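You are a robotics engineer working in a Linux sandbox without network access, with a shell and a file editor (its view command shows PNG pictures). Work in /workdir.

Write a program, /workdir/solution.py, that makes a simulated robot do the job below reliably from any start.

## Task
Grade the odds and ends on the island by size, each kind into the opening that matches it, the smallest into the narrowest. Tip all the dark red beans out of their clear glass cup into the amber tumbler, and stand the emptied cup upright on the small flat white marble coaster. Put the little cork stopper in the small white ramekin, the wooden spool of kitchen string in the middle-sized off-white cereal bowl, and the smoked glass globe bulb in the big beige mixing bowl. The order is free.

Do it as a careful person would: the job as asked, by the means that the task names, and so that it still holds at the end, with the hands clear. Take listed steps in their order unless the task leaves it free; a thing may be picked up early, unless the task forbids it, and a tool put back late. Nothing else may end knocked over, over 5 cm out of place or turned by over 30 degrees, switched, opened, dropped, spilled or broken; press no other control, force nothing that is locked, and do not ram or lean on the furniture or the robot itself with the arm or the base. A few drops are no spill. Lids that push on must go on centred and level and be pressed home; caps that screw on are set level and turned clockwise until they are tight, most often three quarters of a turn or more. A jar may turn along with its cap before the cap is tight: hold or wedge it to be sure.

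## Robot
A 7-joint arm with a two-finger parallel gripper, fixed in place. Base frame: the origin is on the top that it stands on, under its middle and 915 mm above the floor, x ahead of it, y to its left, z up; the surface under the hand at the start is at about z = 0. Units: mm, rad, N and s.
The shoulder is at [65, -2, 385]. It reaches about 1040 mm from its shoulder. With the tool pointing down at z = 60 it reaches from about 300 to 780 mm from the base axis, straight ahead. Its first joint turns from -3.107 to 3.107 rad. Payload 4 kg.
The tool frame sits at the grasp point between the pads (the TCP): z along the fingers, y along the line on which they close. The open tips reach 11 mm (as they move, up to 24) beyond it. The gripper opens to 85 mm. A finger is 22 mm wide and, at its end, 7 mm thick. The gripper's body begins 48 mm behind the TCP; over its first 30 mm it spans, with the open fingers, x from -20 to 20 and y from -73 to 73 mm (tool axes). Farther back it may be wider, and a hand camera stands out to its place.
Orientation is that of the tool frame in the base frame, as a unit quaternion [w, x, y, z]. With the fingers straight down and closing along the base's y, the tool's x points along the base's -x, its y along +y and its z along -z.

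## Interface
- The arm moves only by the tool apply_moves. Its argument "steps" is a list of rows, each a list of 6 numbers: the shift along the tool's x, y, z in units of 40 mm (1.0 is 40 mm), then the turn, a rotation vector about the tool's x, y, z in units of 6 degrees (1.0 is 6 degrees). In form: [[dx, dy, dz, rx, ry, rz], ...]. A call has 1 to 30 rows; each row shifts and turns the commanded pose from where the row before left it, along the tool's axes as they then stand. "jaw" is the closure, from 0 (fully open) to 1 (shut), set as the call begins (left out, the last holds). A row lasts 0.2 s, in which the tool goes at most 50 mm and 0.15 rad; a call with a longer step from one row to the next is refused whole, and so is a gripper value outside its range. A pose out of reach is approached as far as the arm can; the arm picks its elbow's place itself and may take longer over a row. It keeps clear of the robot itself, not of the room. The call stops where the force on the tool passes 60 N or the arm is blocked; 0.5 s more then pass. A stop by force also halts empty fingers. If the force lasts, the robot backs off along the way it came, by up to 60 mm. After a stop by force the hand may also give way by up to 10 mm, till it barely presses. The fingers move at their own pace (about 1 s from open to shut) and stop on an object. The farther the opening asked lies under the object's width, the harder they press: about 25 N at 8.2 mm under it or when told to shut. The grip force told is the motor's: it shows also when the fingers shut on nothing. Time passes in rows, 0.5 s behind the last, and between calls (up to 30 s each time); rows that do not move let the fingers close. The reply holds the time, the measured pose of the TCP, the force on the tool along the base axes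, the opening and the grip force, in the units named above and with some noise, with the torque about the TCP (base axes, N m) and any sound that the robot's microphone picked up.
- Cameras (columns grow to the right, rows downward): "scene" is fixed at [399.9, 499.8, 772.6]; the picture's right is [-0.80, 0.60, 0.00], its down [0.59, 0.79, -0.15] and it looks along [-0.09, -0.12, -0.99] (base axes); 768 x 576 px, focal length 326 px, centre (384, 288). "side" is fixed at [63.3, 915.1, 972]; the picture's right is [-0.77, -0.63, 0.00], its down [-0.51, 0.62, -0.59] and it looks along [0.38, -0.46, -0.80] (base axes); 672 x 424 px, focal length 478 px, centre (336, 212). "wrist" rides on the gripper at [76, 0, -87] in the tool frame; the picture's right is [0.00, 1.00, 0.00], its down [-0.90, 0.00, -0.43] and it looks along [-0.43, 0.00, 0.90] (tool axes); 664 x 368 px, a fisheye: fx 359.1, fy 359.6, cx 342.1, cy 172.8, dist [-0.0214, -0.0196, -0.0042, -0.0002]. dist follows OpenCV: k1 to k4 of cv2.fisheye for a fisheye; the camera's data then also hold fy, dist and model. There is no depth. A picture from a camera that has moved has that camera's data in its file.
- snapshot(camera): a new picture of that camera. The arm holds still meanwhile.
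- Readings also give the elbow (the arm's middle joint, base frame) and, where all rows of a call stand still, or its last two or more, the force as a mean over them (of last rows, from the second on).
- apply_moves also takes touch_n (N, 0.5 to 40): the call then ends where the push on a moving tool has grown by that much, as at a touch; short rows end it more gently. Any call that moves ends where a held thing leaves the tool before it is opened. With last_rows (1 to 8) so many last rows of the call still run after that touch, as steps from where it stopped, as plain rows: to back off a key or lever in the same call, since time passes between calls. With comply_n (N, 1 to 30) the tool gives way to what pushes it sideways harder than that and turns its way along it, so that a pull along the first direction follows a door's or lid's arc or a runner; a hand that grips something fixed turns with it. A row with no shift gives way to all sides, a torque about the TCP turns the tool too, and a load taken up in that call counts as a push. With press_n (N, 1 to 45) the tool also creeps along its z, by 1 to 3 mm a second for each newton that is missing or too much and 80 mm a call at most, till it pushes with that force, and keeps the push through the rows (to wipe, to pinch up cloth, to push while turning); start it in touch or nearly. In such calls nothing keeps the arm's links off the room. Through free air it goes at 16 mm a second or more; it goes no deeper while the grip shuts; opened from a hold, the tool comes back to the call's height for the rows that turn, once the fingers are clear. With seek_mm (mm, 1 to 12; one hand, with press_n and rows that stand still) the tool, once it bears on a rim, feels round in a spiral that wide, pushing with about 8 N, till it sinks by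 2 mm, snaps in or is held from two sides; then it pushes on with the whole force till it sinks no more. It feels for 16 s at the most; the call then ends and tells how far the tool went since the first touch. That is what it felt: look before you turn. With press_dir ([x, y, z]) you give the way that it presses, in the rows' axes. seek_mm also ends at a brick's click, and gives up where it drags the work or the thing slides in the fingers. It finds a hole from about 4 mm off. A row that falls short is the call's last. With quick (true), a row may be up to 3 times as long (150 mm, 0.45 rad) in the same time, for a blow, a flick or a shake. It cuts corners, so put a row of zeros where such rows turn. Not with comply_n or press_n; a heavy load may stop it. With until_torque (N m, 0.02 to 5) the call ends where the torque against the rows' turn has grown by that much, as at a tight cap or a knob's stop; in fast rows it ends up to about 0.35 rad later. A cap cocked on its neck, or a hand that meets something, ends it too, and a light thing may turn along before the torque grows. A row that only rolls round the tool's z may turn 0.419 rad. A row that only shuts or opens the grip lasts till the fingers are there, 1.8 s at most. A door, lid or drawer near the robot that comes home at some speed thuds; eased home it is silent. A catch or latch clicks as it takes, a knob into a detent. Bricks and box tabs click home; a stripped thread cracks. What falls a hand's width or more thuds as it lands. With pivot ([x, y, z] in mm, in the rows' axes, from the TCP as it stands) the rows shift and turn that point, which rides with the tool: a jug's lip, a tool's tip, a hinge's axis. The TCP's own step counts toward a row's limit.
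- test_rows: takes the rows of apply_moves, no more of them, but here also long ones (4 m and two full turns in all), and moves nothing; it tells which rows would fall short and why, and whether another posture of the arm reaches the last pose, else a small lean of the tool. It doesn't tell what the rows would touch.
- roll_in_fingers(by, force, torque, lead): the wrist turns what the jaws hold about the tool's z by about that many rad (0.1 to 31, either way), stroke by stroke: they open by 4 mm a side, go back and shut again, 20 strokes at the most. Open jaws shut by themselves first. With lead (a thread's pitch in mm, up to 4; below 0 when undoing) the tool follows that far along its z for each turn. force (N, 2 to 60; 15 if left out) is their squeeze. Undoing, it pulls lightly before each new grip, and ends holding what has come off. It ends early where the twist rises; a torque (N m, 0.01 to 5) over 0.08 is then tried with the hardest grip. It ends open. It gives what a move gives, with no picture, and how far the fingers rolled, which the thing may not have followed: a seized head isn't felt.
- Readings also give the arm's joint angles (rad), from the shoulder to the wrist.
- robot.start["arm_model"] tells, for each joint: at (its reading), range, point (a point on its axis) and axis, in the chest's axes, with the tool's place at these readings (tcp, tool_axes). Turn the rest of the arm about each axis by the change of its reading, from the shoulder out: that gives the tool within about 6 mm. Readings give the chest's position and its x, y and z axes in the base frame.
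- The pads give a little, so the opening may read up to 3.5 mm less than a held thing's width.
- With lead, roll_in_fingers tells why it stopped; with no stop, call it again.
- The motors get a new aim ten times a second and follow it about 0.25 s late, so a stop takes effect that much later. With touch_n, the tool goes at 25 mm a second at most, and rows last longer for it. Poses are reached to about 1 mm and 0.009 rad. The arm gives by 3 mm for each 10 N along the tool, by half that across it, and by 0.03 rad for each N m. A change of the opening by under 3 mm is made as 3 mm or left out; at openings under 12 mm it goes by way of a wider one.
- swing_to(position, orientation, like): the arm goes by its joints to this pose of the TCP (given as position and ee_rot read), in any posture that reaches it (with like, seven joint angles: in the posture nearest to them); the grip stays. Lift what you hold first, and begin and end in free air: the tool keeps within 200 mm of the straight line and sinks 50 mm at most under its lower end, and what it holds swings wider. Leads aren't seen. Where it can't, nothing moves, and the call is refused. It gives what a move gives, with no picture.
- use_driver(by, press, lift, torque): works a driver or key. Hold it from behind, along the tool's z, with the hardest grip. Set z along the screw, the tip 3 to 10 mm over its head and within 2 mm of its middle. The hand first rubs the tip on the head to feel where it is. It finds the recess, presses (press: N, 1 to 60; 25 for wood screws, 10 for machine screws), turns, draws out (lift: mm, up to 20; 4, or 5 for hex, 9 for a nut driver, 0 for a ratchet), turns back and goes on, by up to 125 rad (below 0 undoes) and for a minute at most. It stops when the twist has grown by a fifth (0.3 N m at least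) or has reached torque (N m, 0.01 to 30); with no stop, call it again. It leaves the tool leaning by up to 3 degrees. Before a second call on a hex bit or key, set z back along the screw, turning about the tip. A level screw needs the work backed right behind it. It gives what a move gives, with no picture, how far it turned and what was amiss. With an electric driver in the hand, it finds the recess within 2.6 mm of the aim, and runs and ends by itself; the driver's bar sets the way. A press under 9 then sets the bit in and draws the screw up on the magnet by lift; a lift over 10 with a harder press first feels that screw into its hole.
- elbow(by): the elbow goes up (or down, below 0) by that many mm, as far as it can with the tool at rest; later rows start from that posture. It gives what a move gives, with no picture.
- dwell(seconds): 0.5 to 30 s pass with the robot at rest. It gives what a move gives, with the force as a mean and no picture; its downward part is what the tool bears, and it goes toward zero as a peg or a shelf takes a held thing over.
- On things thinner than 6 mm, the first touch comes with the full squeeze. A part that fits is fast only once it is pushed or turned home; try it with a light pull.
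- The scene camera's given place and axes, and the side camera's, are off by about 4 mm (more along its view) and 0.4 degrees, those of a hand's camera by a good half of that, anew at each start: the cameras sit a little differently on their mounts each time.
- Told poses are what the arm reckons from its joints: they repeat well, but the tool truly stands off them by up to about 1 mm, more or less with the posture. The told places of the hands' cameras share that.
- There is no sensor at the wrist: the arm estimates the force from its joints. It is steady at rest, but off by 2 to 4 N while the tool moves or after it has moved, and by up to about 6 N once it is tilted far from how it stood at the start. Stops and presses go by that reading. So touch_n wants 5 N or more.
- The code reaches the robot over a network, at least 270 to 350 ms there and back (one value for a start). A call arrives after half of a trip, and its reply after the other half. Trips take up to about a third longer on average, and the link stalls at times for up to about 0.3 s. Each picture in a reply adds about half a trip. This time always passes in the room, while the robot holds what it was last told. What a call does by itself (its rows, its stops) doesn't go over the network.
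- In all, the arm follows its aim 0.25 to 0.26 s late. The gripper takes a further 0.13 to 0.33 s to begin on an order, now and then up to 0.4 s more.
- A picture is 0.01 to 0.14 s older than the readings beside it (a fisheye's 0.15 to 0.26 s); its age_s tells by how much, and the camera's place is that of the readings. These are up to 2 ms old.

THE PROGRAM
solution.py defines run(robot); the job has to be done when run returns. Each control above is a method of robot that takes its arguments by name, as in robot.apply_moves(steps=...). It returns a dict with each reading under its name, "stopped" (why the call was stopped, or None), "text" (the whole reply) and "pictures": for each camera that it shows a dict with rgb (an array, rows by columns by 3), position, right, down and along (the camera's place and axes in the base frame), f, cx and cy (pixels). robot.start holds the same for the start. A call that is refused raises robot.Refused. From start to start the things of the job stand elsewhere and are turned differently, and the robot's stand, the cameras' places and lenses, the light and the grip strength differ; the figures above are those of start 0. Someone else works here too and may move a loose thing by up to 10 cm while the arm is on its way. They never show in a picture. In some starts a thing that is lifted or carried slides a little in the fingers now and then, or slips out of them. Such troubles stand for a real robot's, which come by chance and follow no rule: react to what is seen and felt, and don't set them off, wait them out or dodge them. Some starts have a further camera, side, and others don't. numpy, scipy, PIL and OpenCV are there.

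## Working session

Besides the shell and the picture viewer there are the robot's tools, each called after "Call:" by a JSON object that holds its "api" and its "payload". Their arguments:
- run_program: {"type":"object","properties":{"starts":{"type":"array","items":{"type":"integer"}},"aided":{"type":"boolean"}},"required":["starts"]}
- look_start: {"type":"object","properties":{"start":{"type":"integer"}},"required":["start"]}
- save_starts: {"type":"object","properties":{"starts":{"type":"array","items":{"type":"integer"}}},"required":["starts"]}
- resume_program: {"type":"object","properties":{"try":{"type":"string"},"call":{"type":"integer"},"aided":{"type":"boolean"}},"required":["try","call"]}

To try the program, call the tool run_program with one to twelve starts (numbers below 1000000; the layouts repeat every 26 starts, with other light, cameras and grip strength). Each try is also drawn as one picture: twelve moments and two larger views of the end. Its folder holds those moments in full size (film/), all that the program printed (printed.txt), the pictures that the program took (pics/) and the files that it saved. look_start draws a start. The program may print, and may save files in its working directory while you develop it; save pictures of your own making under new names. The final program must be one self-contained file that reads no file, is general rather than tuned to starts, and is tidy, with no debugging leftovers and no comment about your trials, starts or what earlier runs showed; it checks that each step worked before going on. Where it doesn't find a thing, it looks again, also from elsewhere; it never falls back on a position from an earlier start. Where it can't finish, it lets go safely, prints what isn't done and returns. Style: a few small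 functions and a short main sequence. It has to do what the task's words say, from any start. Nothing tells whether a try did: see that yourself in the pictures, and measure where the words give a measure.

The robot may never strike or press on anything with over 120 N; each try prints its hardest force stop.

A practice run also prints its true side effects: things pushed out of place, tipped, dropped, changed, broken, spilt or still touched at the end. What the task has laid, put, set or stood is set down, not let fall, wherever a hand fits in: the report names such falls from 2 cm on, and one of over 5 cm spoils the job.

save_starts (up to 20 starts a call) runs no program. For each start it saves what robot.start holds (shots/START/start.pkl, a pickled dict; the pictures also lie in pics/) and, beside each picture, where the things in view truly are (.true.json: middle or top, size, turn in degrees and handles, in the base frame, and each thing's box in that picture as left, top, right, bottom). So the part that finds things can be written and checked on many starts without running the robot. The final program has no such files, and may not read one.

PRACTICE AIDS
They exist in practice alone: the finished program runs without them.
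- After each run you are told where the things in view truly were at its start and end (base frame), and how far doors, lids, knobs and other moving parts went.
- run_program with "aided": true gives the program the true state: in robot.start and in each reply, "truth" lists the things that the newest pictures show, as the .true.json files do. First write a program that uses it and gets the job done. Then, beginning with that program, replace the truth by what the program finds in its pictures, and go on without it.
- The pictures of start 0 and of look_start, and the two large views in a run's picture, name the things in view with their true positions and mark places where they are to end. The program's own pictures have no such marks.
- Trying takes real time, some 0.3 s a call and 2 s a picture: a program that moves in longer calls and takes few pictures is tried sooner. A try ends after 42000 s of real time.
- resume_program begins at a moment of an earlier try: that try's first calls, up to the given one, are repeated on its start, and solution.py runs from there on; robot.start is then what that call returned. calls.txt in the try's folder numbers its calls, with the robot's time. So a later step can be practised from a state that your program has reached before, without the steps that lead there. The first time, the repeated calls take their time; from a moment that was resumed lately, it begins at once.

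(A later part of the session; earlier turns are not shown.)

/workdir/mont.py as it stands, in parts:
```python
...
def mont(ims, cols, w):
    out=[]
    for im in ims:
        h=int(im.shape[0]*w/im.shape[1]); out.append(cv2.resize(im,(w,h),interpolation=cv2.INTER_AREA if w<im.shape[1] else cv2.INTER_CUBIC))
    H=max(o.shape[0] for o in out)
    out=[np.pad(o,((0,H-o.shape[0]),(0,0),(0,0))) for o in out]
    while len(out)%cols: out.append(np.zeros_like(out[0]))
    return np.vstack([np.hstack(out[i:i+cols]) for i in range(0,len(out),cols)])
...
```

View /workdir/v/end_scene.png

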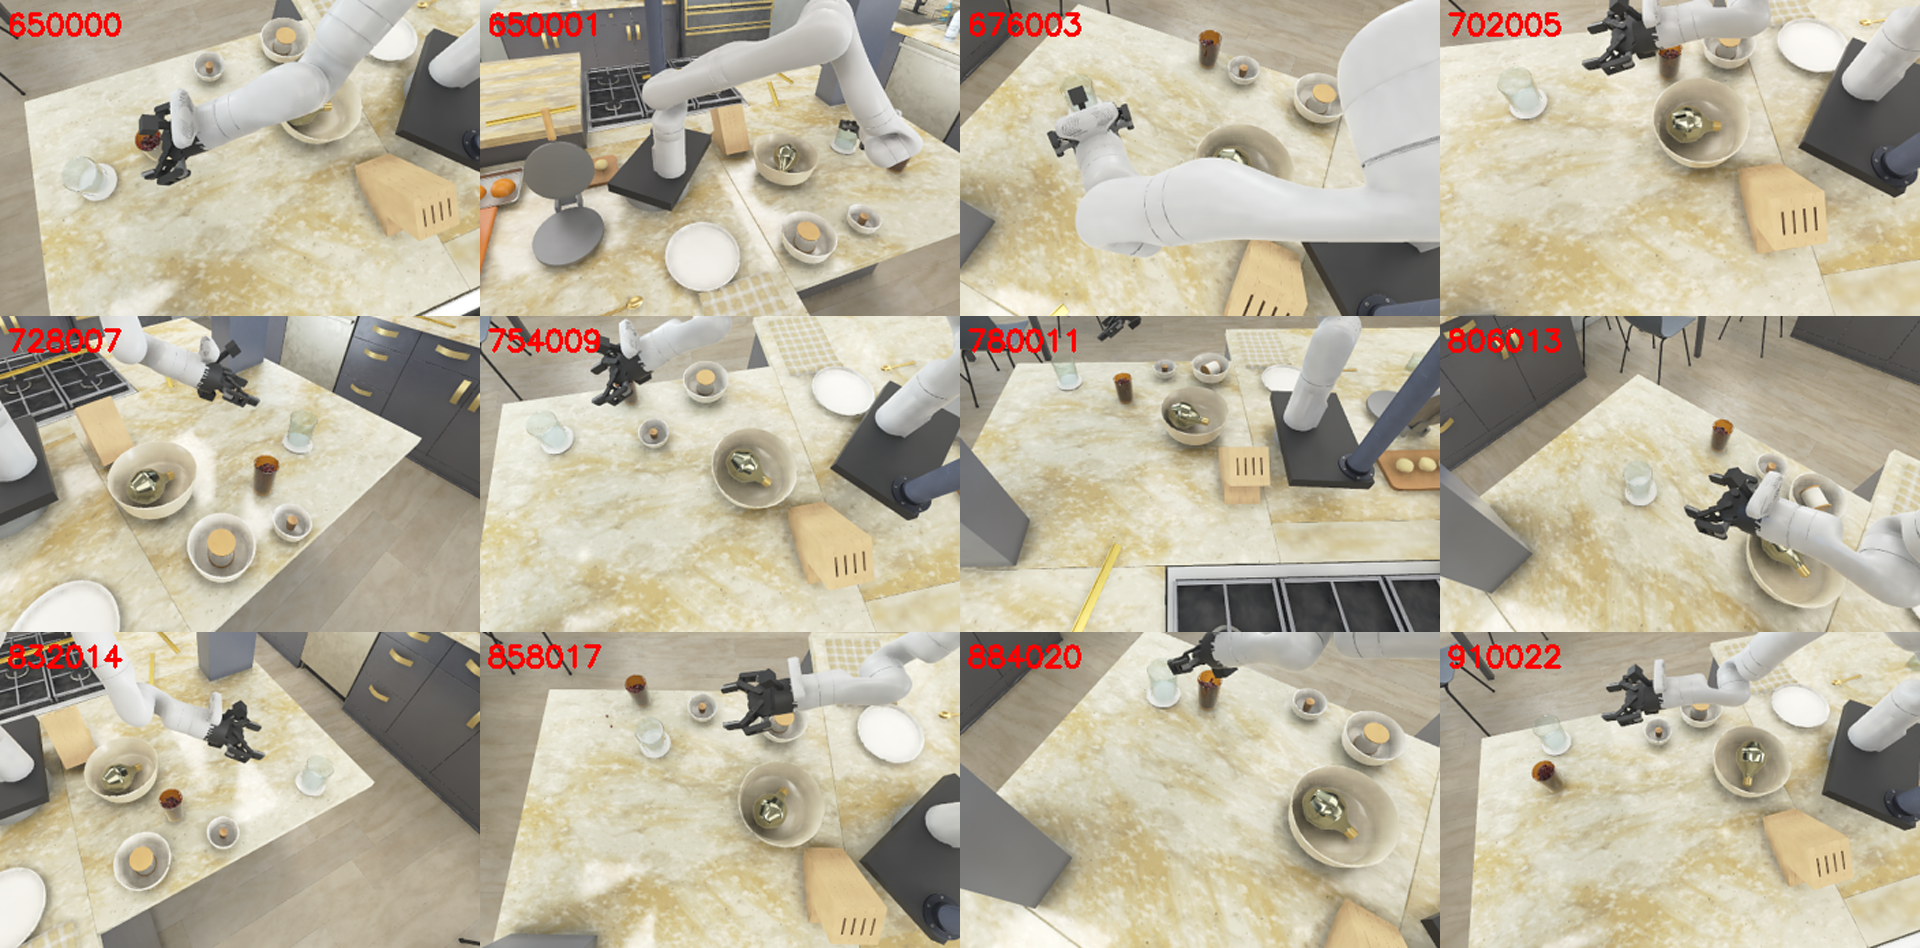

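View /workdir/v/end_last.png

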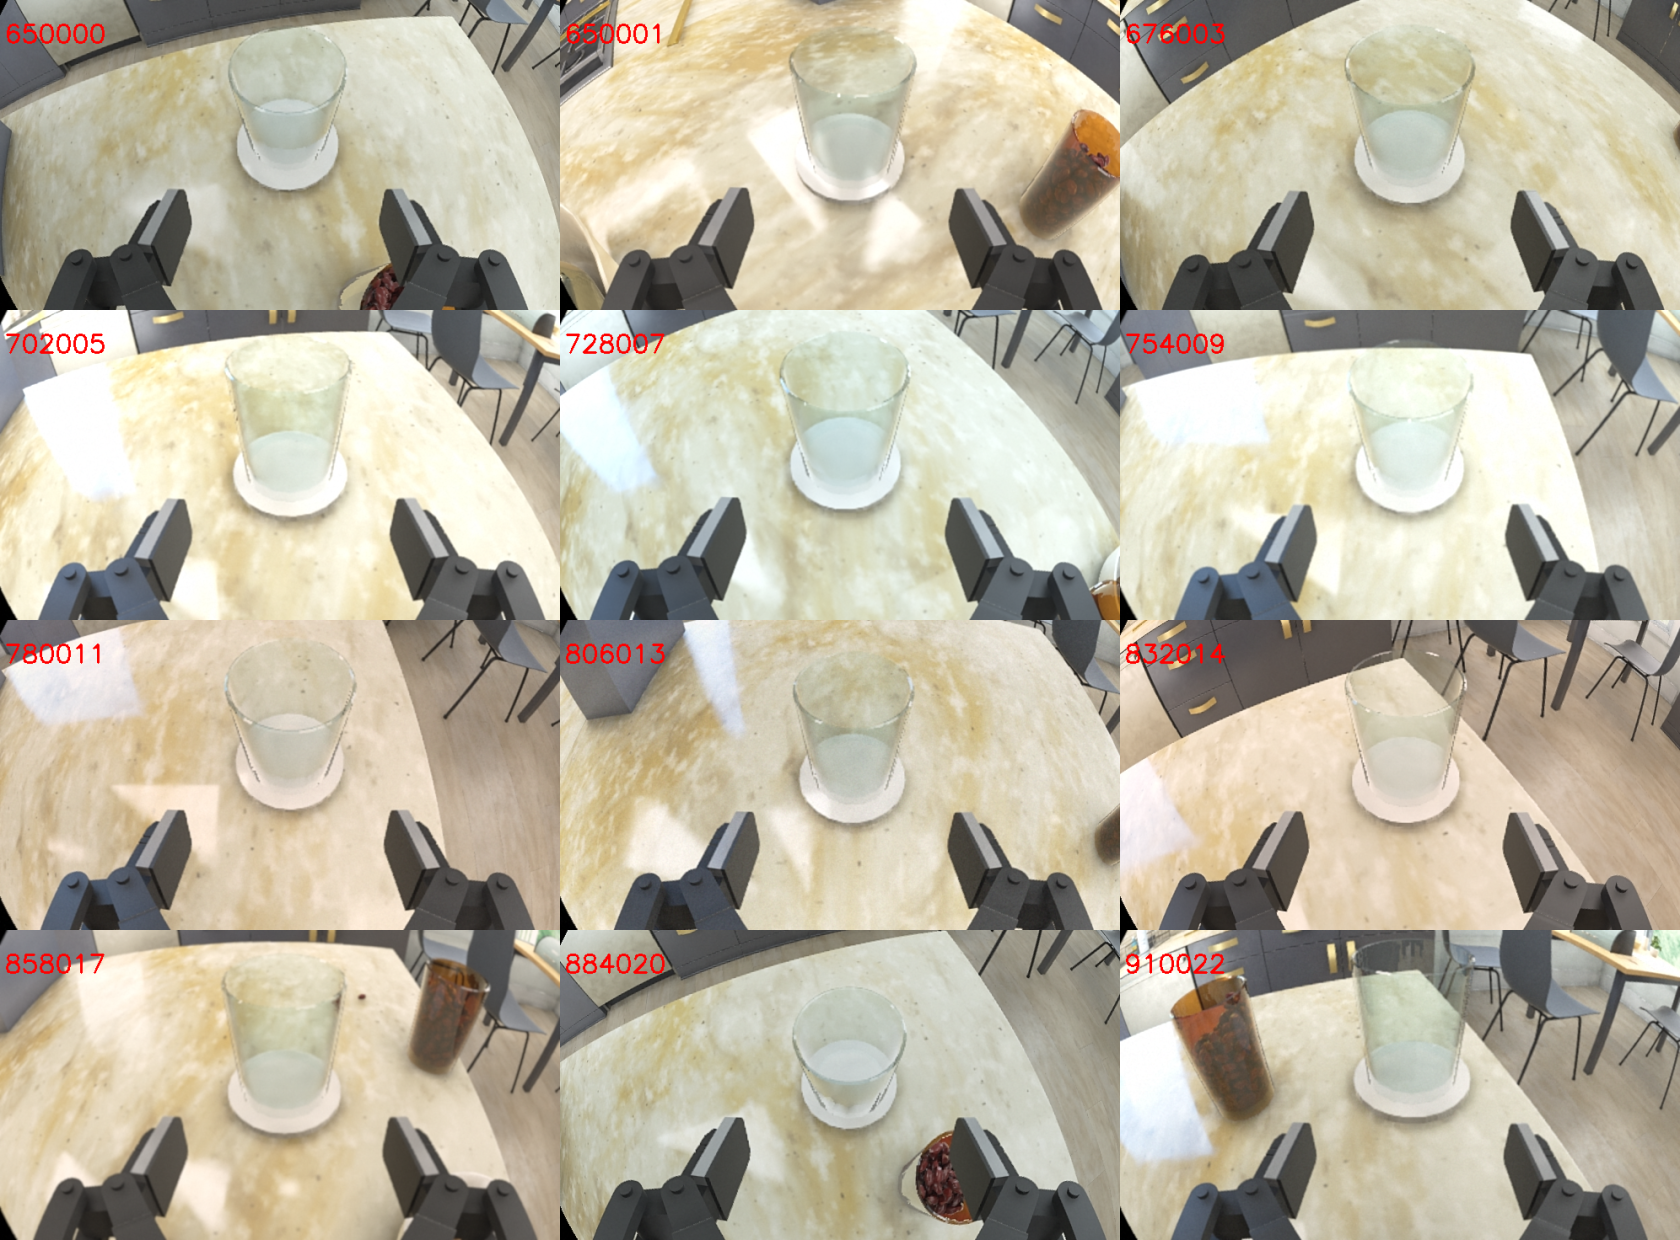

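View /workdir/v/a.png

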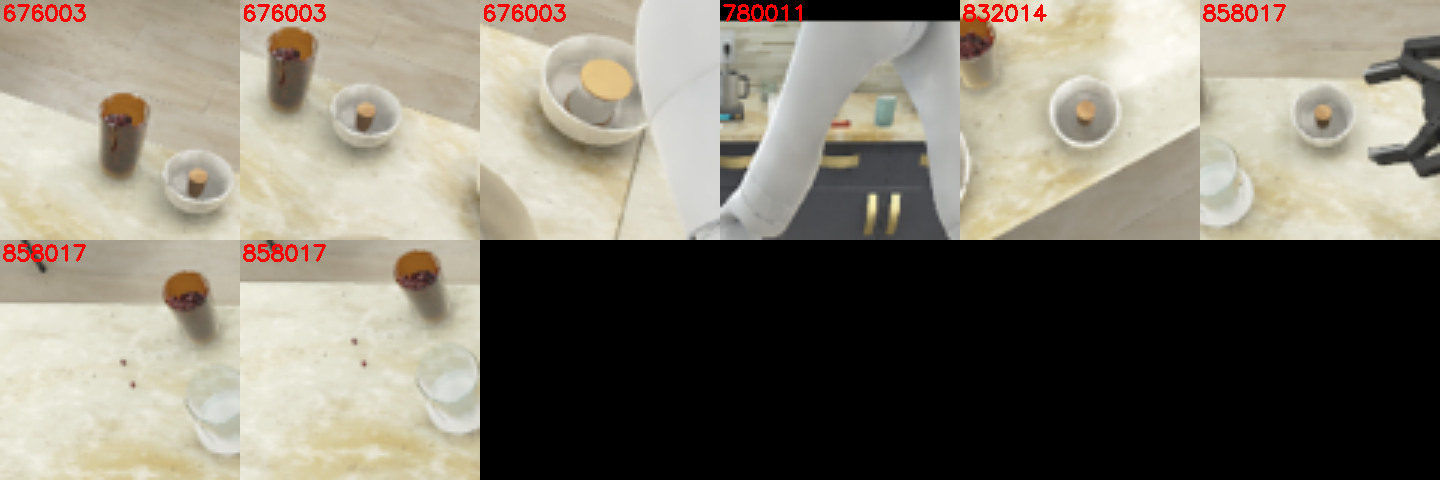

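```bash
cd /workdir && cat src/f_plans.py
```

```text
# ---------------------------------------------------------------- plans

SLANTS = deg(np.arange(-90, 91, 10))
ROOM_ENOUGH = 0  # the score under which the cup is rather set down and taken with another grip
# Ways to hold the cup: pitch, height, how far short of its axis, and cost.
CUP_GRIPS = ((15, 45, 2, 1), (20, 45, 2, 0.5), (25, 48, 2, 0), (30, 48, 2, 0), (35, 55, 2, 1), (40, 65, 5, 2),
             (35, 88, 5, 4), (42, 86, 6, 4), (50, 81, 7, 5))
# Held high, the tipped cup may swivel between the pads: what that costs for some heights of the grip.
SWIVEL_COSTS = ((48, 0), (55, 4), (65, 20), (88, 28))
# The lip over which the beans run: its bearings on the cup to choose from, how far it stays short of
# the tumbler's middle, and for some tilts its height over the tumbler's rim.
LIP_SIDES = deg([-90, -78, -65, -52, -42, 42, 52, 65, 78, 90])
LIP_SHORT = 12
LIP_HEIGHTS = ((45, 50), (72, 20), (90, 4), (113, -3))


def load_balls(name, grip):
    """Balls in the tool frame that cover a held thing."""
    around = heading(np.arange(8) * np.pi / 4)
    if name == BULB:
        points = np.r_[36 * around, [(0, 0, -36), (0, 0, 36), (-60, 0, 0), (-88, 0, 0)]]
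    else:
        radius, height = KINDS[name].radius, KINDS[name].height
        points = np.concatenate([(radius - 8) * around + z * UP for z in (8, height / 2, height - 8)])
    return np.c_[carried(np.linalg.inv(grip), points), np.full(len(points), 9)]


def bulb_grips():
    """The globe is wider than the jaws: hold it by its shoulder, or else pinch it short of its widest part."""
    ways = []
    for lean, tip in itertools.product((-6, 2, 10, 18), range(-20, 21, 4)):
        grip = frame((-40, 0, 0), roll(deg(tip)) @ aim(0, deg(90 + lean)))
        lying = frame(KINDS[BULB].height * UP, nod(-BULB_TILT)) @ grip
        corners = carried(lying, np.array([(x, y, 0) for x in (-11, 11) for y in (-47, 47)]))
        depth = min((corners[:, 2].min() - 3) / -lying[2, 2], 13)
        if depth > 4:
            ways.append((backed(grip, 18 - depth), (13 - depth) / 2 + abs(lean - 2) / 8))
    for lean, tip, twist in itertools.product(range(-20, 71, 15), range(-45, 46, 15), (0, np.pi)):
        grip = frame(axes=roll(deg(tip)) @ aim(0, deg(90 + lean)) @ yaw(twist))
        ways.append((backed(grip, 22 + lean / 15), 14 + ((lean - 15) ** 2 + tip ** 2) / 250))
    return ways


def grips(name, lying):
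    """Ways to hold a thing: the tool's pose in the thing's axes, and what that way costs."""
    if name == BULB and lying:
        return bulb_grips()
    if name == CUP:
        return [(frame((-short, 0, height), aim(0, deg(pitch))), cost) for pitch, height, short, cost in CUP_GRIPS]
    height, back = {CORK: (23, 11), SPOOL: (40, 0), BULB: (92, 6)}[name]
    return [(backed(frame((height - 5 * lying) * UP, aim(0, deg(pitch))), back), abs(pitch - 75) / 10)
            for pitch in range(50 if lying else 40, 91, 10)]


def pick_options(arm, scene, name, grip):
    """The poses in which a thing can be taken with a grip, and their scores."""
    if name == BULB and name in scene.lying:
        turns, costs = [0.0], 0
    elif name in scene.lying:
        turns = deg(np.add.outer((0, 90, 180, 270), (-15, 0, 15)).ravel())
        costs = 3 * abs(np.sin(turns)) + 6 * abs(np.sin(2 * turns))
    else:
        turns, costs = arm.bearing(scene.place(name)) + SLANTS, 2 * abs(SLANTS)
    goals = scene.poses[name] @ frame(axes=yaw(turns)) @ grip
    paths = np.stack([*(backed(goals, by) for by in (150, 100, 50, 0)), raised(goals, 60), raised(goals, 120)], 1)
    hand, obstacles = hand_balls(JAWS[name].wide), scene.obstacles(name, COASTER)
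    return goals, arm.merit(paths, hand, obstacles, strain_cost=2 * (name == CUP)) - costs


def rest_options(arm, scene, name, grip, from_here=False):
    """The poses in which a held thing can come to rest in its place, where the tool starts for each, and scores."""
    target = PLACE_FOR[name]
    floor, bearing = scene.place(target) + FLOOR[target] * UP, arm.bearing(scene.place(target))
    if name == BULB and name in scene.lying:
        slants, tilts = (values.ravel() for values in np.meshgrid(deg(np.arange(-150, 151, 15)), (18, 12, 6)))
        level = roll(-np.arctan2(grip[1, 2], -grip[2, 2]))
        rests = frame(floor, yaw(bearing + slants)) @ frame((28, 0, KINDS[BULB].height), nod(-deg(tilts)) @ level)
        costs = abs(slants) + (18 - tilts) / 3
    else:
        rests, costs = frame(floor, yaw(bearing + SLANTS)), 2 * abs(SLANTS)
    goals = rests @ grip
    paths = np.stack([raised(goals, 120), raised(goals, 60), goals, backed(goals, 50), backed(goals, 110)], 1)
    hand, obstacles = hand_balls(JAWS[name].release), scene.obstacles(name, COASTER)
    return rests, paths[:, 0], arm.merit(paths, hand, obstacles, from_here, strain_cost=2 * (name == CUP)) - costs


def pour_path(tumbler, grip, way, tilts, jiggle=0.0):
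    """Tool poses that tilt the cup with its lip in the tumbler's mouth, jiggling it along its axis.

    The way is the lip's bearing on the cup, and the bearing in which the beans run out.
    """
    side, toward = way
    heights = KINDS[TUMBLER].height + np.interp(tilts, *zip(*LIP_HEIGHTS))
    lips = frame(tumbler - LIP_SHORT * heading(toward) + np.outer(heights, UP), yaw(toward) @ nod(deg(tilts)))
    depths = KINDS[CUP].height + jiggle * (-1) ** np.arange(len(tilts))
    return lips @ frame((-KINDS[CUP].radius, 0, 0) - np.outer(depths, UP), yaw(-side)) @ grip


def pour_options(arm, scene, grip, from_here=False):
    """The ways in which the cup can be tipped over the tumbler, where the tool starts for each, and scores."""
    tumbler = scene.place(TUMBLER)
    sides, slants = (values.ravel() for values in np.meshgrid(LIP_SIDES, SLANTS))
    ways = np.c_[sides, arm.bearing(tumbler) + slants + sides]
    paths = np.array([pour_path(tumbler, grip, way, [45, 58, 72, 72, 82, 92, 103, 114, 125]) for way in ways])
    paths[:, :3] = raised(paths[:, :3], 50)
    cup = load_balls(CUP, grip)
    room = gaps(carried(paths, cup[:, :3]), cup[:, 3], scene.obstacles(CUP, TUMBLER)).min(-1)
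    scores = np.minimum(arm.merit(paths, hand_balls(75), scene.obstacles(CUP), from_here, strain_cost=9), room)
    swivel = np.interp(grip[2, 3], *zip(*SWIVEL_COSTS)) * (0.5 + np.cos(sides))
    return ways, paths[:, 0], scores - 1.5 * abs(slants) - 2 * abs(abs(sides) - deg(80)) - swivel


def plan_pick(arm, scene, name, pouring, may_regrip):
    """The grip that suits the whole of a thing's journey best, or else a part of it, and where to take it."""
    ways, costs = zip(*grips(name, name in scene.lying))
    goals, scores = map(np.array, zip(*(pick_options(arm, scene, name, grip) for grip in ways)))
    picks, rests = scores.max(1), [rest_options(arm, scene, name, grip)[2].max() for grip in ways]
    journeys = [(picks, rests)]
    if pouring:
        pours = [pour_options(arm, scene, grip)[2].max() for grip in ways]
        journeys = [(picks, pours, rests)] + [(picks, pours), (picks, rests)] * may_regrip
    stages = max(journeys, key=lambda journey: min(np.min(journey, 0).max(), ROOM_ENOUGH) + 2 * len(journey))
    worth = np.min(stages, 0) + 0.3 * np.mean(stages, 0) - costs
    best = worth.argmax()
    if worth[best] < -20:
        raise Setback(f"there is no room to handle the {name}")
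    return ways[best], goals[best, scores[best].argmax()]
```

```bash
cd /workdir && cat src/g_job.py
```

```text
# ---------------------------------------------------------------- the job

class Job:
    """The steps of the job, and what they have come to so far."""

    def __init__(self, robot):
        self.arm = Arm(robot)
        self.scene = Scene(self.arm)
        self.held, self.grip, self.origin, self.slid = None, None, None, 0
        self.left = list(PLACE_FOR)
        self.may_regrip, self.must_regrip, self.in_doubt = True, False, True

    def note_held(self, name):
        self.held, self.must_regrip, self.arm.laden = name, False, name == CUP

    def held_pose(self):
        return self.arm.pose @ np.linalg.inv(self.grip)

    def load(self):
        return load_balls(self.held, self.grip)

    def balls(self):
        return np.r_[hand_balls(self.arm.opening), self.load()]

    def carry(self, goal):
        self.arm.travel(goal, self.balls(), self.scene.obstacles())
        self.check_hold()

    def check_hold(self):
        if not JAWS[self.held].least < self.arm.opening < JAWS[self.held].most:
            raise Setback(f"the {self.held} is not in the fingers")

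    def follow_rim(self, view, swivels=(0,)):
        """Note how the cup has moved in the fingers."""
        slip = cup_slip(view, self.held_pose(), swivels)
        self.grip, self.slid = np.linalg.inv(slip) @ self.grip, self.slid - slip[2, 3]

    def check_grip(self, view):
        self.follow_rim(view)
        if self.slid > MOST_SLIDE:
            self.must_regrip = True
            raise Setback("the cup has slid too far in the fingers to be tipped")

    def find(self, name):
        """Look for what the next steps with a thing need, unless it is known."""
        scene, pouring = self.scene, name == CUP and not self.scene.poured
        if self.held:
            for target in scene.doubted & {PLACE_FOR[name], TUMBLER, CUP} - {name}:
                scene.look_round(target, self.balls(), self.load())
            return
        needed = {name, PLACE_FOR[name], *[TUMBLER] * pouring}
        if self.in_doubt or needed - scene.poses.keys():
            sought = needed if scene.poured and name == CUP else KINDS.keys() - (PLACE_FOR.keys() - self.left)
            scene.survey([other for other in KINDS if other in sought], needed)
        for missing in needed - scene.poses.keys():
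            raise Setback(f"the {missing} is not to be seen")
        if name == BULB:
            scene.look_round(BULB, hand_balls(85))

    def pick(self, name):
        arm, scene = self.arm, self.scene
        scene.watch_glasses(scene.fixed_views())
        grip, goal = plan_pick(arm, scene, name, name == CUP and not self.scene.poured, self.may_regrip)
        hold = np.linalg.inv(scene.poses[name]) @ goal
        arm.reach(backed(goal, 150), scene.obstacles())
        scene.look_ahead(name)
        arm.glide(backed(scene.poses[name] @ hold, 65), 30, jaw=closure(JAWS[name].wide))
        scene.look_ahead(name, slack=15 * (name == BULB))
        arm.glide(scene.poses[name] @ hold, 12, touch_n=12)
        arm.jaws(0)
        if not JAWS[name].least < arm.opening < JAWS[name].most:
            arm.jaws(JAWS[name].wide)
            raise Setback(f"the fingers did not close on the {name}")
        self.note_held(name)
        self.grip, self.origin, self.slid = grip, arm.pose @ np.linalg.inv(grip), 0
        del scene.poses[name]
        arm.rise(arm.pose[2, 3] + 130, 10 if name == CUP else 20)
        self.check_hold()

    def carry_to_best(self, options):
        """Go to the start of the best path, and choose anew if the arm arrives in a posture that spoils it."""
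        self.arm.lift_elbow()
        chosen = None
        for _ in range(3):
            choices, starts, scores = options(from_here=True)
            if chosen is not None and scores[chosen] > min(scores.max() - 4, 8):
                break
            chosen = scores.argmax()
            self.carry(starts[chosen])
        return choices[chosen]

    def pour(self):
        arm, scene = self.arm, self.scene
        self.check_grip(scene.look())
        way = self.carry_to_best(functools.partial(pour_options, arm, scene, self.grip))

        def path(tilts, jiggle=0.0):
            return pour_path(scene.place(TUMBLER), self.grip, way, tilts, jiggle)

        def take_aim():
            view = scene.look()
            self.check_grip(view)
            scene.confirm(TUMBLER, [view], slack=3)

        try:
            arm.glide(raised(path([54, 63, 72]), 50), 12, 0.05)
            take_aim()
            arm.glide(path([72]), 8, touch_n=8)
            arm.glide(path(np.arange(73, 87)), 3)
            take_aim()
            arm.glide(path(np.r_[86.5:95:0.25, 95:114:0.1], jiggle=2.5), 8)
            arm.glide(path(np.arange(114, 126)), 3)
            arm.robot.dwell(seconds=1.5)
            self.check_hold()
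            self.scene.poured = True
        finally:
            tilt = np.degrees(np.arccos(self.held_pose()[2, 2]))
            back = path(np.linspace(max(tilt, 45), 45, 7))
            arm.send([raised(pose, by) for pose, by in zip(back[1:], (5, 15, 30, 50, 50, 50))], 15, 0.08)

    def set_down(self, goal):
        """Lower the held thing until it touches."""
        arm, name = self.arm, self.held
        for _ in range(3):
            height = arm.pose[2, 3]
            touched = arm.send(raised(goal, -28), 2, touch_n=5)
            if not touched or arm.pose[2, 3] < goal[2, 3] + 12 or height - arm.pose[2, 3] < 4:
                break
        self.check_hold()
        if not touched:
            raise Setback(f"the {name} found nothing to stand on")

    def let_go(self):
        self.arm.jaws(max(JAWS[self.held].release, self.arm.opening + 8))
        self.note_held(None)
        self.scene.unmoved.clear()
        self.arm.send([backed(self.arm.pose, 50), backed(self.arm.pose, 120)], 20)

    def carry_over_place(self, name):
        """Bring the held thing over its place; the pose in which it is to rest, in the axes of that place."""
        options = functools.partial(rest_options, self.arm, self.scene, name, self.grip)
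        _, starts, scores = options()
        if options(from_here=True)[2].max() < min(scores.max() - 6, 6):
            self.arm.untwist(starts[scores.argmax()])
        return np.linalg.inv(self.scene.poses[PLACE_FOR[name]]) @ self.carry_to_best(options)

    def put(self, name):
        arm, scene, target = self.arm, self.scene, PLACE_FOR[name]
        rest = self.carry_over_place(name)
        if name == BULB:  # it fills the hand's view
            scene.confirm(target, scene.fixed_views(), slack=15)
        else:
            scene.look_ahead(target, within=HAND_ROOM)
        if arm.send(raised(scene.poses[target] @ rest @ self.grip, 40), 20, touch_n=10):
            scene.doubted.add(target)
            raise Setback(f"the way down to the {target} was cut short")
        if name != BULB:
            view = scene.look_ahead(target, within=HAND_ROOM)
        if name == CUP:
            self.follow_rim(view, swivels=range(-12, 5, 4))
            if self.scene.poured:
                self.check_empty(view)
        goal = scene.poses[target] @ rest @ self.grip
        arm.glide(raised(goal, 30), 10)
        self.set_down(goal)
        self.let_go()

    def check_empty(self, view):
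        beans = coloured_area(view, self.held_pose() @ frame(6 * UP), 35, BEANS)
        if beans > 10:
            self.scene.poured, self.must_regrip = False, beans > 500  # so many stay in a cup that has swivelled
            raise Setback("there are still beans in the cup")

    def check_placed(self, name):
        scene, target = self.scene, PLACE_FOR[name]
        view, kind, floor = scene.look(), KINDS[name], frame(scene.place(target) + FLOOR[target] * UP)
        if name == CUP:
            score, place = pinpoint([view.within(floor)], kind, 0 * UP, 35)
            if score < 0.2:
                raise Setback("the cup does not stand on the coaster")
            scene.poses[CUP] = floor @ frame(place)
            if np.linalg.norm(place) > 14:
                raise Setback("the cup stands over the coaster's edge")
        else:
            colour = FLANGE if name == SPOOL else kind.colour
            if coloured_area(view, raised(floor, kind.level), HOLLOW[target], colour) < 0.25 * kind.radius ** 2:
                raise Setback(f"the {name} is not in the {target}")

    def draw_clear(self):
        """After a setback, take the hand up out of the way, and open it if it is empty."""
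        arm = self.arm
        if self.held:
            arm.jaws(0)
            if arm.opening < JAWS[self.held].least:
                self.note_held(None)
        if not self.held and arm.pose[2, 3] < 150:
            arm.send(backed(arm.pose, 90), 20)
        with contextlib.suppress(Setback):
            arm.rise(230, 10)
        if not self.held:
            arm.jaws(85)

    def put_back(self):
        """Set the held thing down where it came from."""
        arm, goal = self.arm, self.origin @ self.grip
        with contextlib.suppress(Setback):
            self.carry(raised(goal, 120))
        with contextlib.suppress(Setback):
            self.set_down(raised(arm.pose, goal[2, 3] - arm.pose[2, 3]))
        self.scene.poses[self.held] = frame((*self.held_pose()[:2, 3], self.origin[2, 3]))
        self.let_go()

    def needs_regrip(self, options):
        return self.may_regrip and options[2].max() < ROOM_ENOUGH - 3

    def empty_cup(self):
        """Pour the beans out; take the cup anew if it sits badly, or before or after where there is little room."""
        if self.must_regrip:
            self.put_back()
            self.pick(CUP)
        if self.needs_regrip(pour_options(self.arm, self.scene, self.grip)):
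            self.put(CUP)
            self.may_regrip = False
            self.check_placed(CUP)
            self.pick(CUP)
        self.pour()
        if self.needs_regrip(rest_options(self.arm, self.scene, CUP, self.grip)):
            self.put_back()
            self.may_regrip = False
            self.pick(CUP)

    def take_to_place(self, name):
        """One try with a thing, from wherever the last one ended."""
        self.find(name)
        self.in_doubt = False
        if not self.held:
            if name != CUP and self.scene.support(self.scene.place(name)) == PLACE_FOR[name]:
                return
            self.pick(name)
        if name == CUP and not self.scene.poured:
            self.empty_cup()
        self.put(name)
        self.check_placed(name)

    def see_to(self, name):
        """Take one thing to its place, with a fresh look and a new try after each setback."""
        for _ in range(TRIES):
            try:
                self.take_to_place(name)
                self.scene.filled.add(PLACE_FOR[name])
                self.left.remove(name)
                return
            except Setback as setback:
                print(f"{name}: {setback}")
                self.in_doubt = True
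                self.draw_clear()
        if self.held:
            self.put_back()


def run(robot):
    job = Job(robot)
    for name in 2 * list(PLACE_FOR):
        if name in job.left:
            job.see_to(name)
    job.draw_clear()
    if not job.scene.poured:
        print(f"not done: the beans are not all in the {TUMBLER}")
    for name in job.left:
        print(f"not done: the {name} is not in its place ({PLACE_FOR[name]})")
```

```bash
cd /workdir && ls runs/053_start858017 runs/053_start858017/pics | tr '\n' ' '; tail -n 75 runs/053_start858017/calls.txt | cut -c1-150
```

```text
runs/053_start858017: calls.txt film film.png pics printed.txt solution.py  runs/053_start858017/pics: 000_scene.json 000_scene.png 000_side.json 000_side.png 000_wrist.json 000_wrist.png 001_scene.json 001_scene.png 002_side.json 002_side.png 003_wrist.json 003_wrist.png 007_wrist.json 007_wrist.png 009_wrist.json 009_wrist.png 012_wrist.json 012_wrist.png 014_wrist.json 014_wrist.png 017_wrist.json 017_wrist.png 019_wrist.json 019_wrist.png 022_wrist.json 022_wrist.png 024_wrist.json 024_wrist.png 027_wrist.json 027_wrist.png 030_wrist.json 030_wrist.png 031_scene.json 031_scene.png 032_side.json 032_side.png 035_wrist.json 035_wrist.png 037_wrist.json 037_wrist.png 039_wrist.json 039_wrist.png 041_scene.json 041_scene.png 042_side.json 042_side.png 043_scene.json 043_scene.png 044_side.json 044_side.png 050_wrist.json 050_wrist.png 051_scene.json 051_scene.png 052_side.json 052_side.png 054_wrist.json 054_wrist.png 055_scene.json 055_scene.png 056_side.json 056_side.png 063_scene.json 063_scene.png 064_side.json 064_side.png 072_wrist.json 072_wrist.png 073_scene.json 073_scene.png 074_side.json 074_side.png 077_wrist.json 077_wrist.png 078_scene.json 078_scene.png 079_side.json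 079_side.png 081_wrist.json 081_wrist.png 082_scene.json 082_scene.png 083_side.json 083_side.png 089_wrist.json 089_wrist.png 090_scene.json 090_scene.png 091_side.json 091_side.png 093_wrist.json 093_wrist.png 094_scene.json 094_scene.png 095_side.json 095_side.png 101_wrist.json 101_wrist.png 102_scene.json 102_scene.png 103_side.json 103_side.png 105_wrist.json 105_wrist.png 106_scene.json 106_scene.png 107_side.json 107_side.png 109_wrist.json 109_wrist.png 110_scene.json 110_scene.png 111_side.json 111_side.png 117_wrist.json 117_wrist.png 118_scene.json 118_scene.png 119_side.json 119_side.png 121_wrist.json 121_wrist.png 122_scene.json 122_scene.png 123_side.json 123_side.png 129_wrist.json 129_wrist.png 130_scene.json 130_scene.png 131_side.json 131_side.png 133_wrist.json 133_wrist.png 134_scene.json 134_scene.png 135_side.json 135_side.png 137_wrist.json 137_wrist.png 138_scene.json 138_scene.png 139_side.json 139_side.png 145_wrist.json 145_wrist.png 148_wrist.json 148_wrist.png 152_wrist.json 152_wrist.png 169_wrist.json 169_wrist.png 170_scene.json 170_scene.png 171_side.json 171_side.png 173_wrist.json 173_wrist.png 174_scene.json 174_scene.png 175_side.json 175_side.png 180_wrist.json 180_wrist.png 85 158.6 s snapshot
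86 159.1 s snapshot
87 159.6 s snapshot
88 162.5 s apply_moves
89 162.8 s snapshot
90 163.3 s snapshot
91 163.9 s snapshot
92 165.5 s apply_moves
93 165.9 s snapshot
94 166.4 s snapshot
95 166.9 s snapshot
96 170.7 s apply_moves
97 172.5 s apply_moves
98 174.7 s apply_moves
99 176.7 s apply_moves
100 177.0 s snapshot
101 177.5 s snapshot
102 178.1 s snapshot
103 182.3 s apply_moves
104 182.6 s snapshot
105 183.2 s snapshot
106 183.7 s snapshot
107 185.2 s apply_moves
108 189.9 s apply_moves
109 191.3 s apply_moves
110 193.5 s apply_moves
111 193.8 s snapshot
112 194.4 s snapshot
113 194.9 s snapshot
114 199.4 s apply_moves
115 199.8 s snapshot
116 200.3 s snapshot
117 200.8 s snapshot
118 203.1 s apply_moves
119 203.4 s snapshot
120 203.9 s snapshot
121 204.5 s snapshot
122 208.1 s apply_moves
123 210.2 s apply_moves
124 212.6 s apply_moves
125 216.8 s apply_moves
126 217.3 s snapshot
127 224.2 s apply_moves
128 227.8 s apply_moves
129 228.1 s snapshot
130 231.8 s apply_moves
131 235.5 s apply_moves
132 235.8 s snapshot
133 243.5 s apply_moves
134 250.4 s apply_moves
135 257.2 s apply_moves
136 264.1 s apply_moves
137 270.9 s apply_moves
138 277.8 s apply_moves
139 284.6 s apply_moves
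140 288.4 s apply_moves
141 292.0 s apply_moves
142 294.3 s dwell
143 298.9 s apply_moves
144 303.9 s apply_moves
145 304.3 s snapshot
146 304.8 s snapshot
147 305.4 s snapshot
148 309.6 s apply_moves
149 310.0 s snapshot
150 310.5 s snapshot
151 311.1 s snapshot
152 316.0 s apply_moves
153 320.5 s apply_moves
154 322.7 s apply_moves
155 324.9 s apply_moves
156 325.2 s snapshot
157 327.3 s apply_moves
158 330.3 s apply_moves
159 331.3 s apply_moves
```

```bash
cd /workdir && ls runs/053_start858017/film; python - <<'E'
import cv2,glob
from mont import mont
d='runs/053_start858017/'
fs=[d+'pics/145_wrist.png',d+'pics/148_wrist.png',d+'pics/152_wrist.png',d+'pics/169_wrist.png']
ims=[cv2.imread(f) for f in fs]
m=mont(ims,2,664)
print(type(m))
if m is not None: cv2.imwrite('v/a.png',m)
E
cat mont.py; cat stray.py
```

```text
00_0s.png
01_23s.png
02_42s.png
03_86s.png
04_104s.png
05_119s.png
06_142s.png
07_163s.png
08_183s.png
09_232s.png
10_304s.png
11_332s.png
<class 'numpy.ndarray'>
import pickle, numpy as np, cv2, sys
def mont(ims, cols, w):
    out=[]
    for im in ims:
        h=int(im.shape[0]*w/im.shape[1]); out.append(cv2.resize(im,(w,h),interpolation=cv2.INTER_AREA if w<im.shape[1] else cv2.INTER_CUBIC))
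    H=max(o.shape[0] for o in out)
    out=[np.pad(o,((0,H-o.shape[0]),(0,0),(0,0))) for o in out]
    while len(out)%cols: out.append(np.zeros_like(out[0]))
    return np.vstack([np.hstack(out[i:i+cols]) for i in range(0,len(out),cols)])
if __name__=='__main__':
    cam=sys.argv[1]; ims=[]
    for s in sys.argv[3:]:
        d=pickle.load(open(f'shots/{s}/start.pkl','rb'))
        im=d['pictures'][cam]['rgb'][...,::-1].copy()
        cv2.putText(im,s,(5,25),0,1,(0,0,255),2); ims.append(im)
    cv2.imwrite(sys.argv[2],mont(ims,3,640))
import glob,cv2,numpy as np,sys,os
from mont import mont
def dots(im):
    L=np.log(im.astype(np.float32)+10); b,g,r=L[...,0],L[...,1],L[...,2]
    bg=np.log(cv2.medianBlur(im,11).astype(np.float32)+10)
    dark=bg[...,1]-g; red=(r-g)-(bg[...,2]-bg[...,1])
    n,lab,st,c=cv2.connectedComponentsWithStats(np.uint8(dark>0.25))
    out=[]
    for i in range(1,n):
        m=lab==i
        if st[i,4]>30 or max(st[i,2:4])>7 or dark[m].max()<0.4 or red[m].max()<0.12: continue
        x,y=c[i].astype(int)
        if min(x,y)<8 or x>im.shape[1]-9 or y>im.shape[0]-9: continue
        ring=[g[y+int(round(5*np.sin(a))),x+int(round(5*np.cos(a)))] for a in np.arange(16)*np.pi/8]
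        if np.ptp(ring)<0.35: out.append((x,y))
    return out
C=[]
for b in sys.argv[1:]:
  for d in sorted(glob.glob(f'runs/{b}_start*')):
    f=sorted(glob.glob(d+'/film/*.png')); a=cv2.imread(f[0]); z=cv2.imread(f[-1])
    old=dots(a); new=[p for p in dots(z) if all(abs(p[0]-q[0])+abs(p[1]-q[1])>3 for q in old)]
    if new: print(d,new)
    for x,y in new:
        zz=cv2.copyMakeBorder(z,40,40,40,40,0); c=cv2.resize(zz[y:y+80,x:x+80],(240,240)); cv2.putText(c,d.split('start')[1],(2,20),0,.7,(0,0,255),2); C.append(c)
if C: cv2.imwrite('v/a.png',mont(C,6,240))
```

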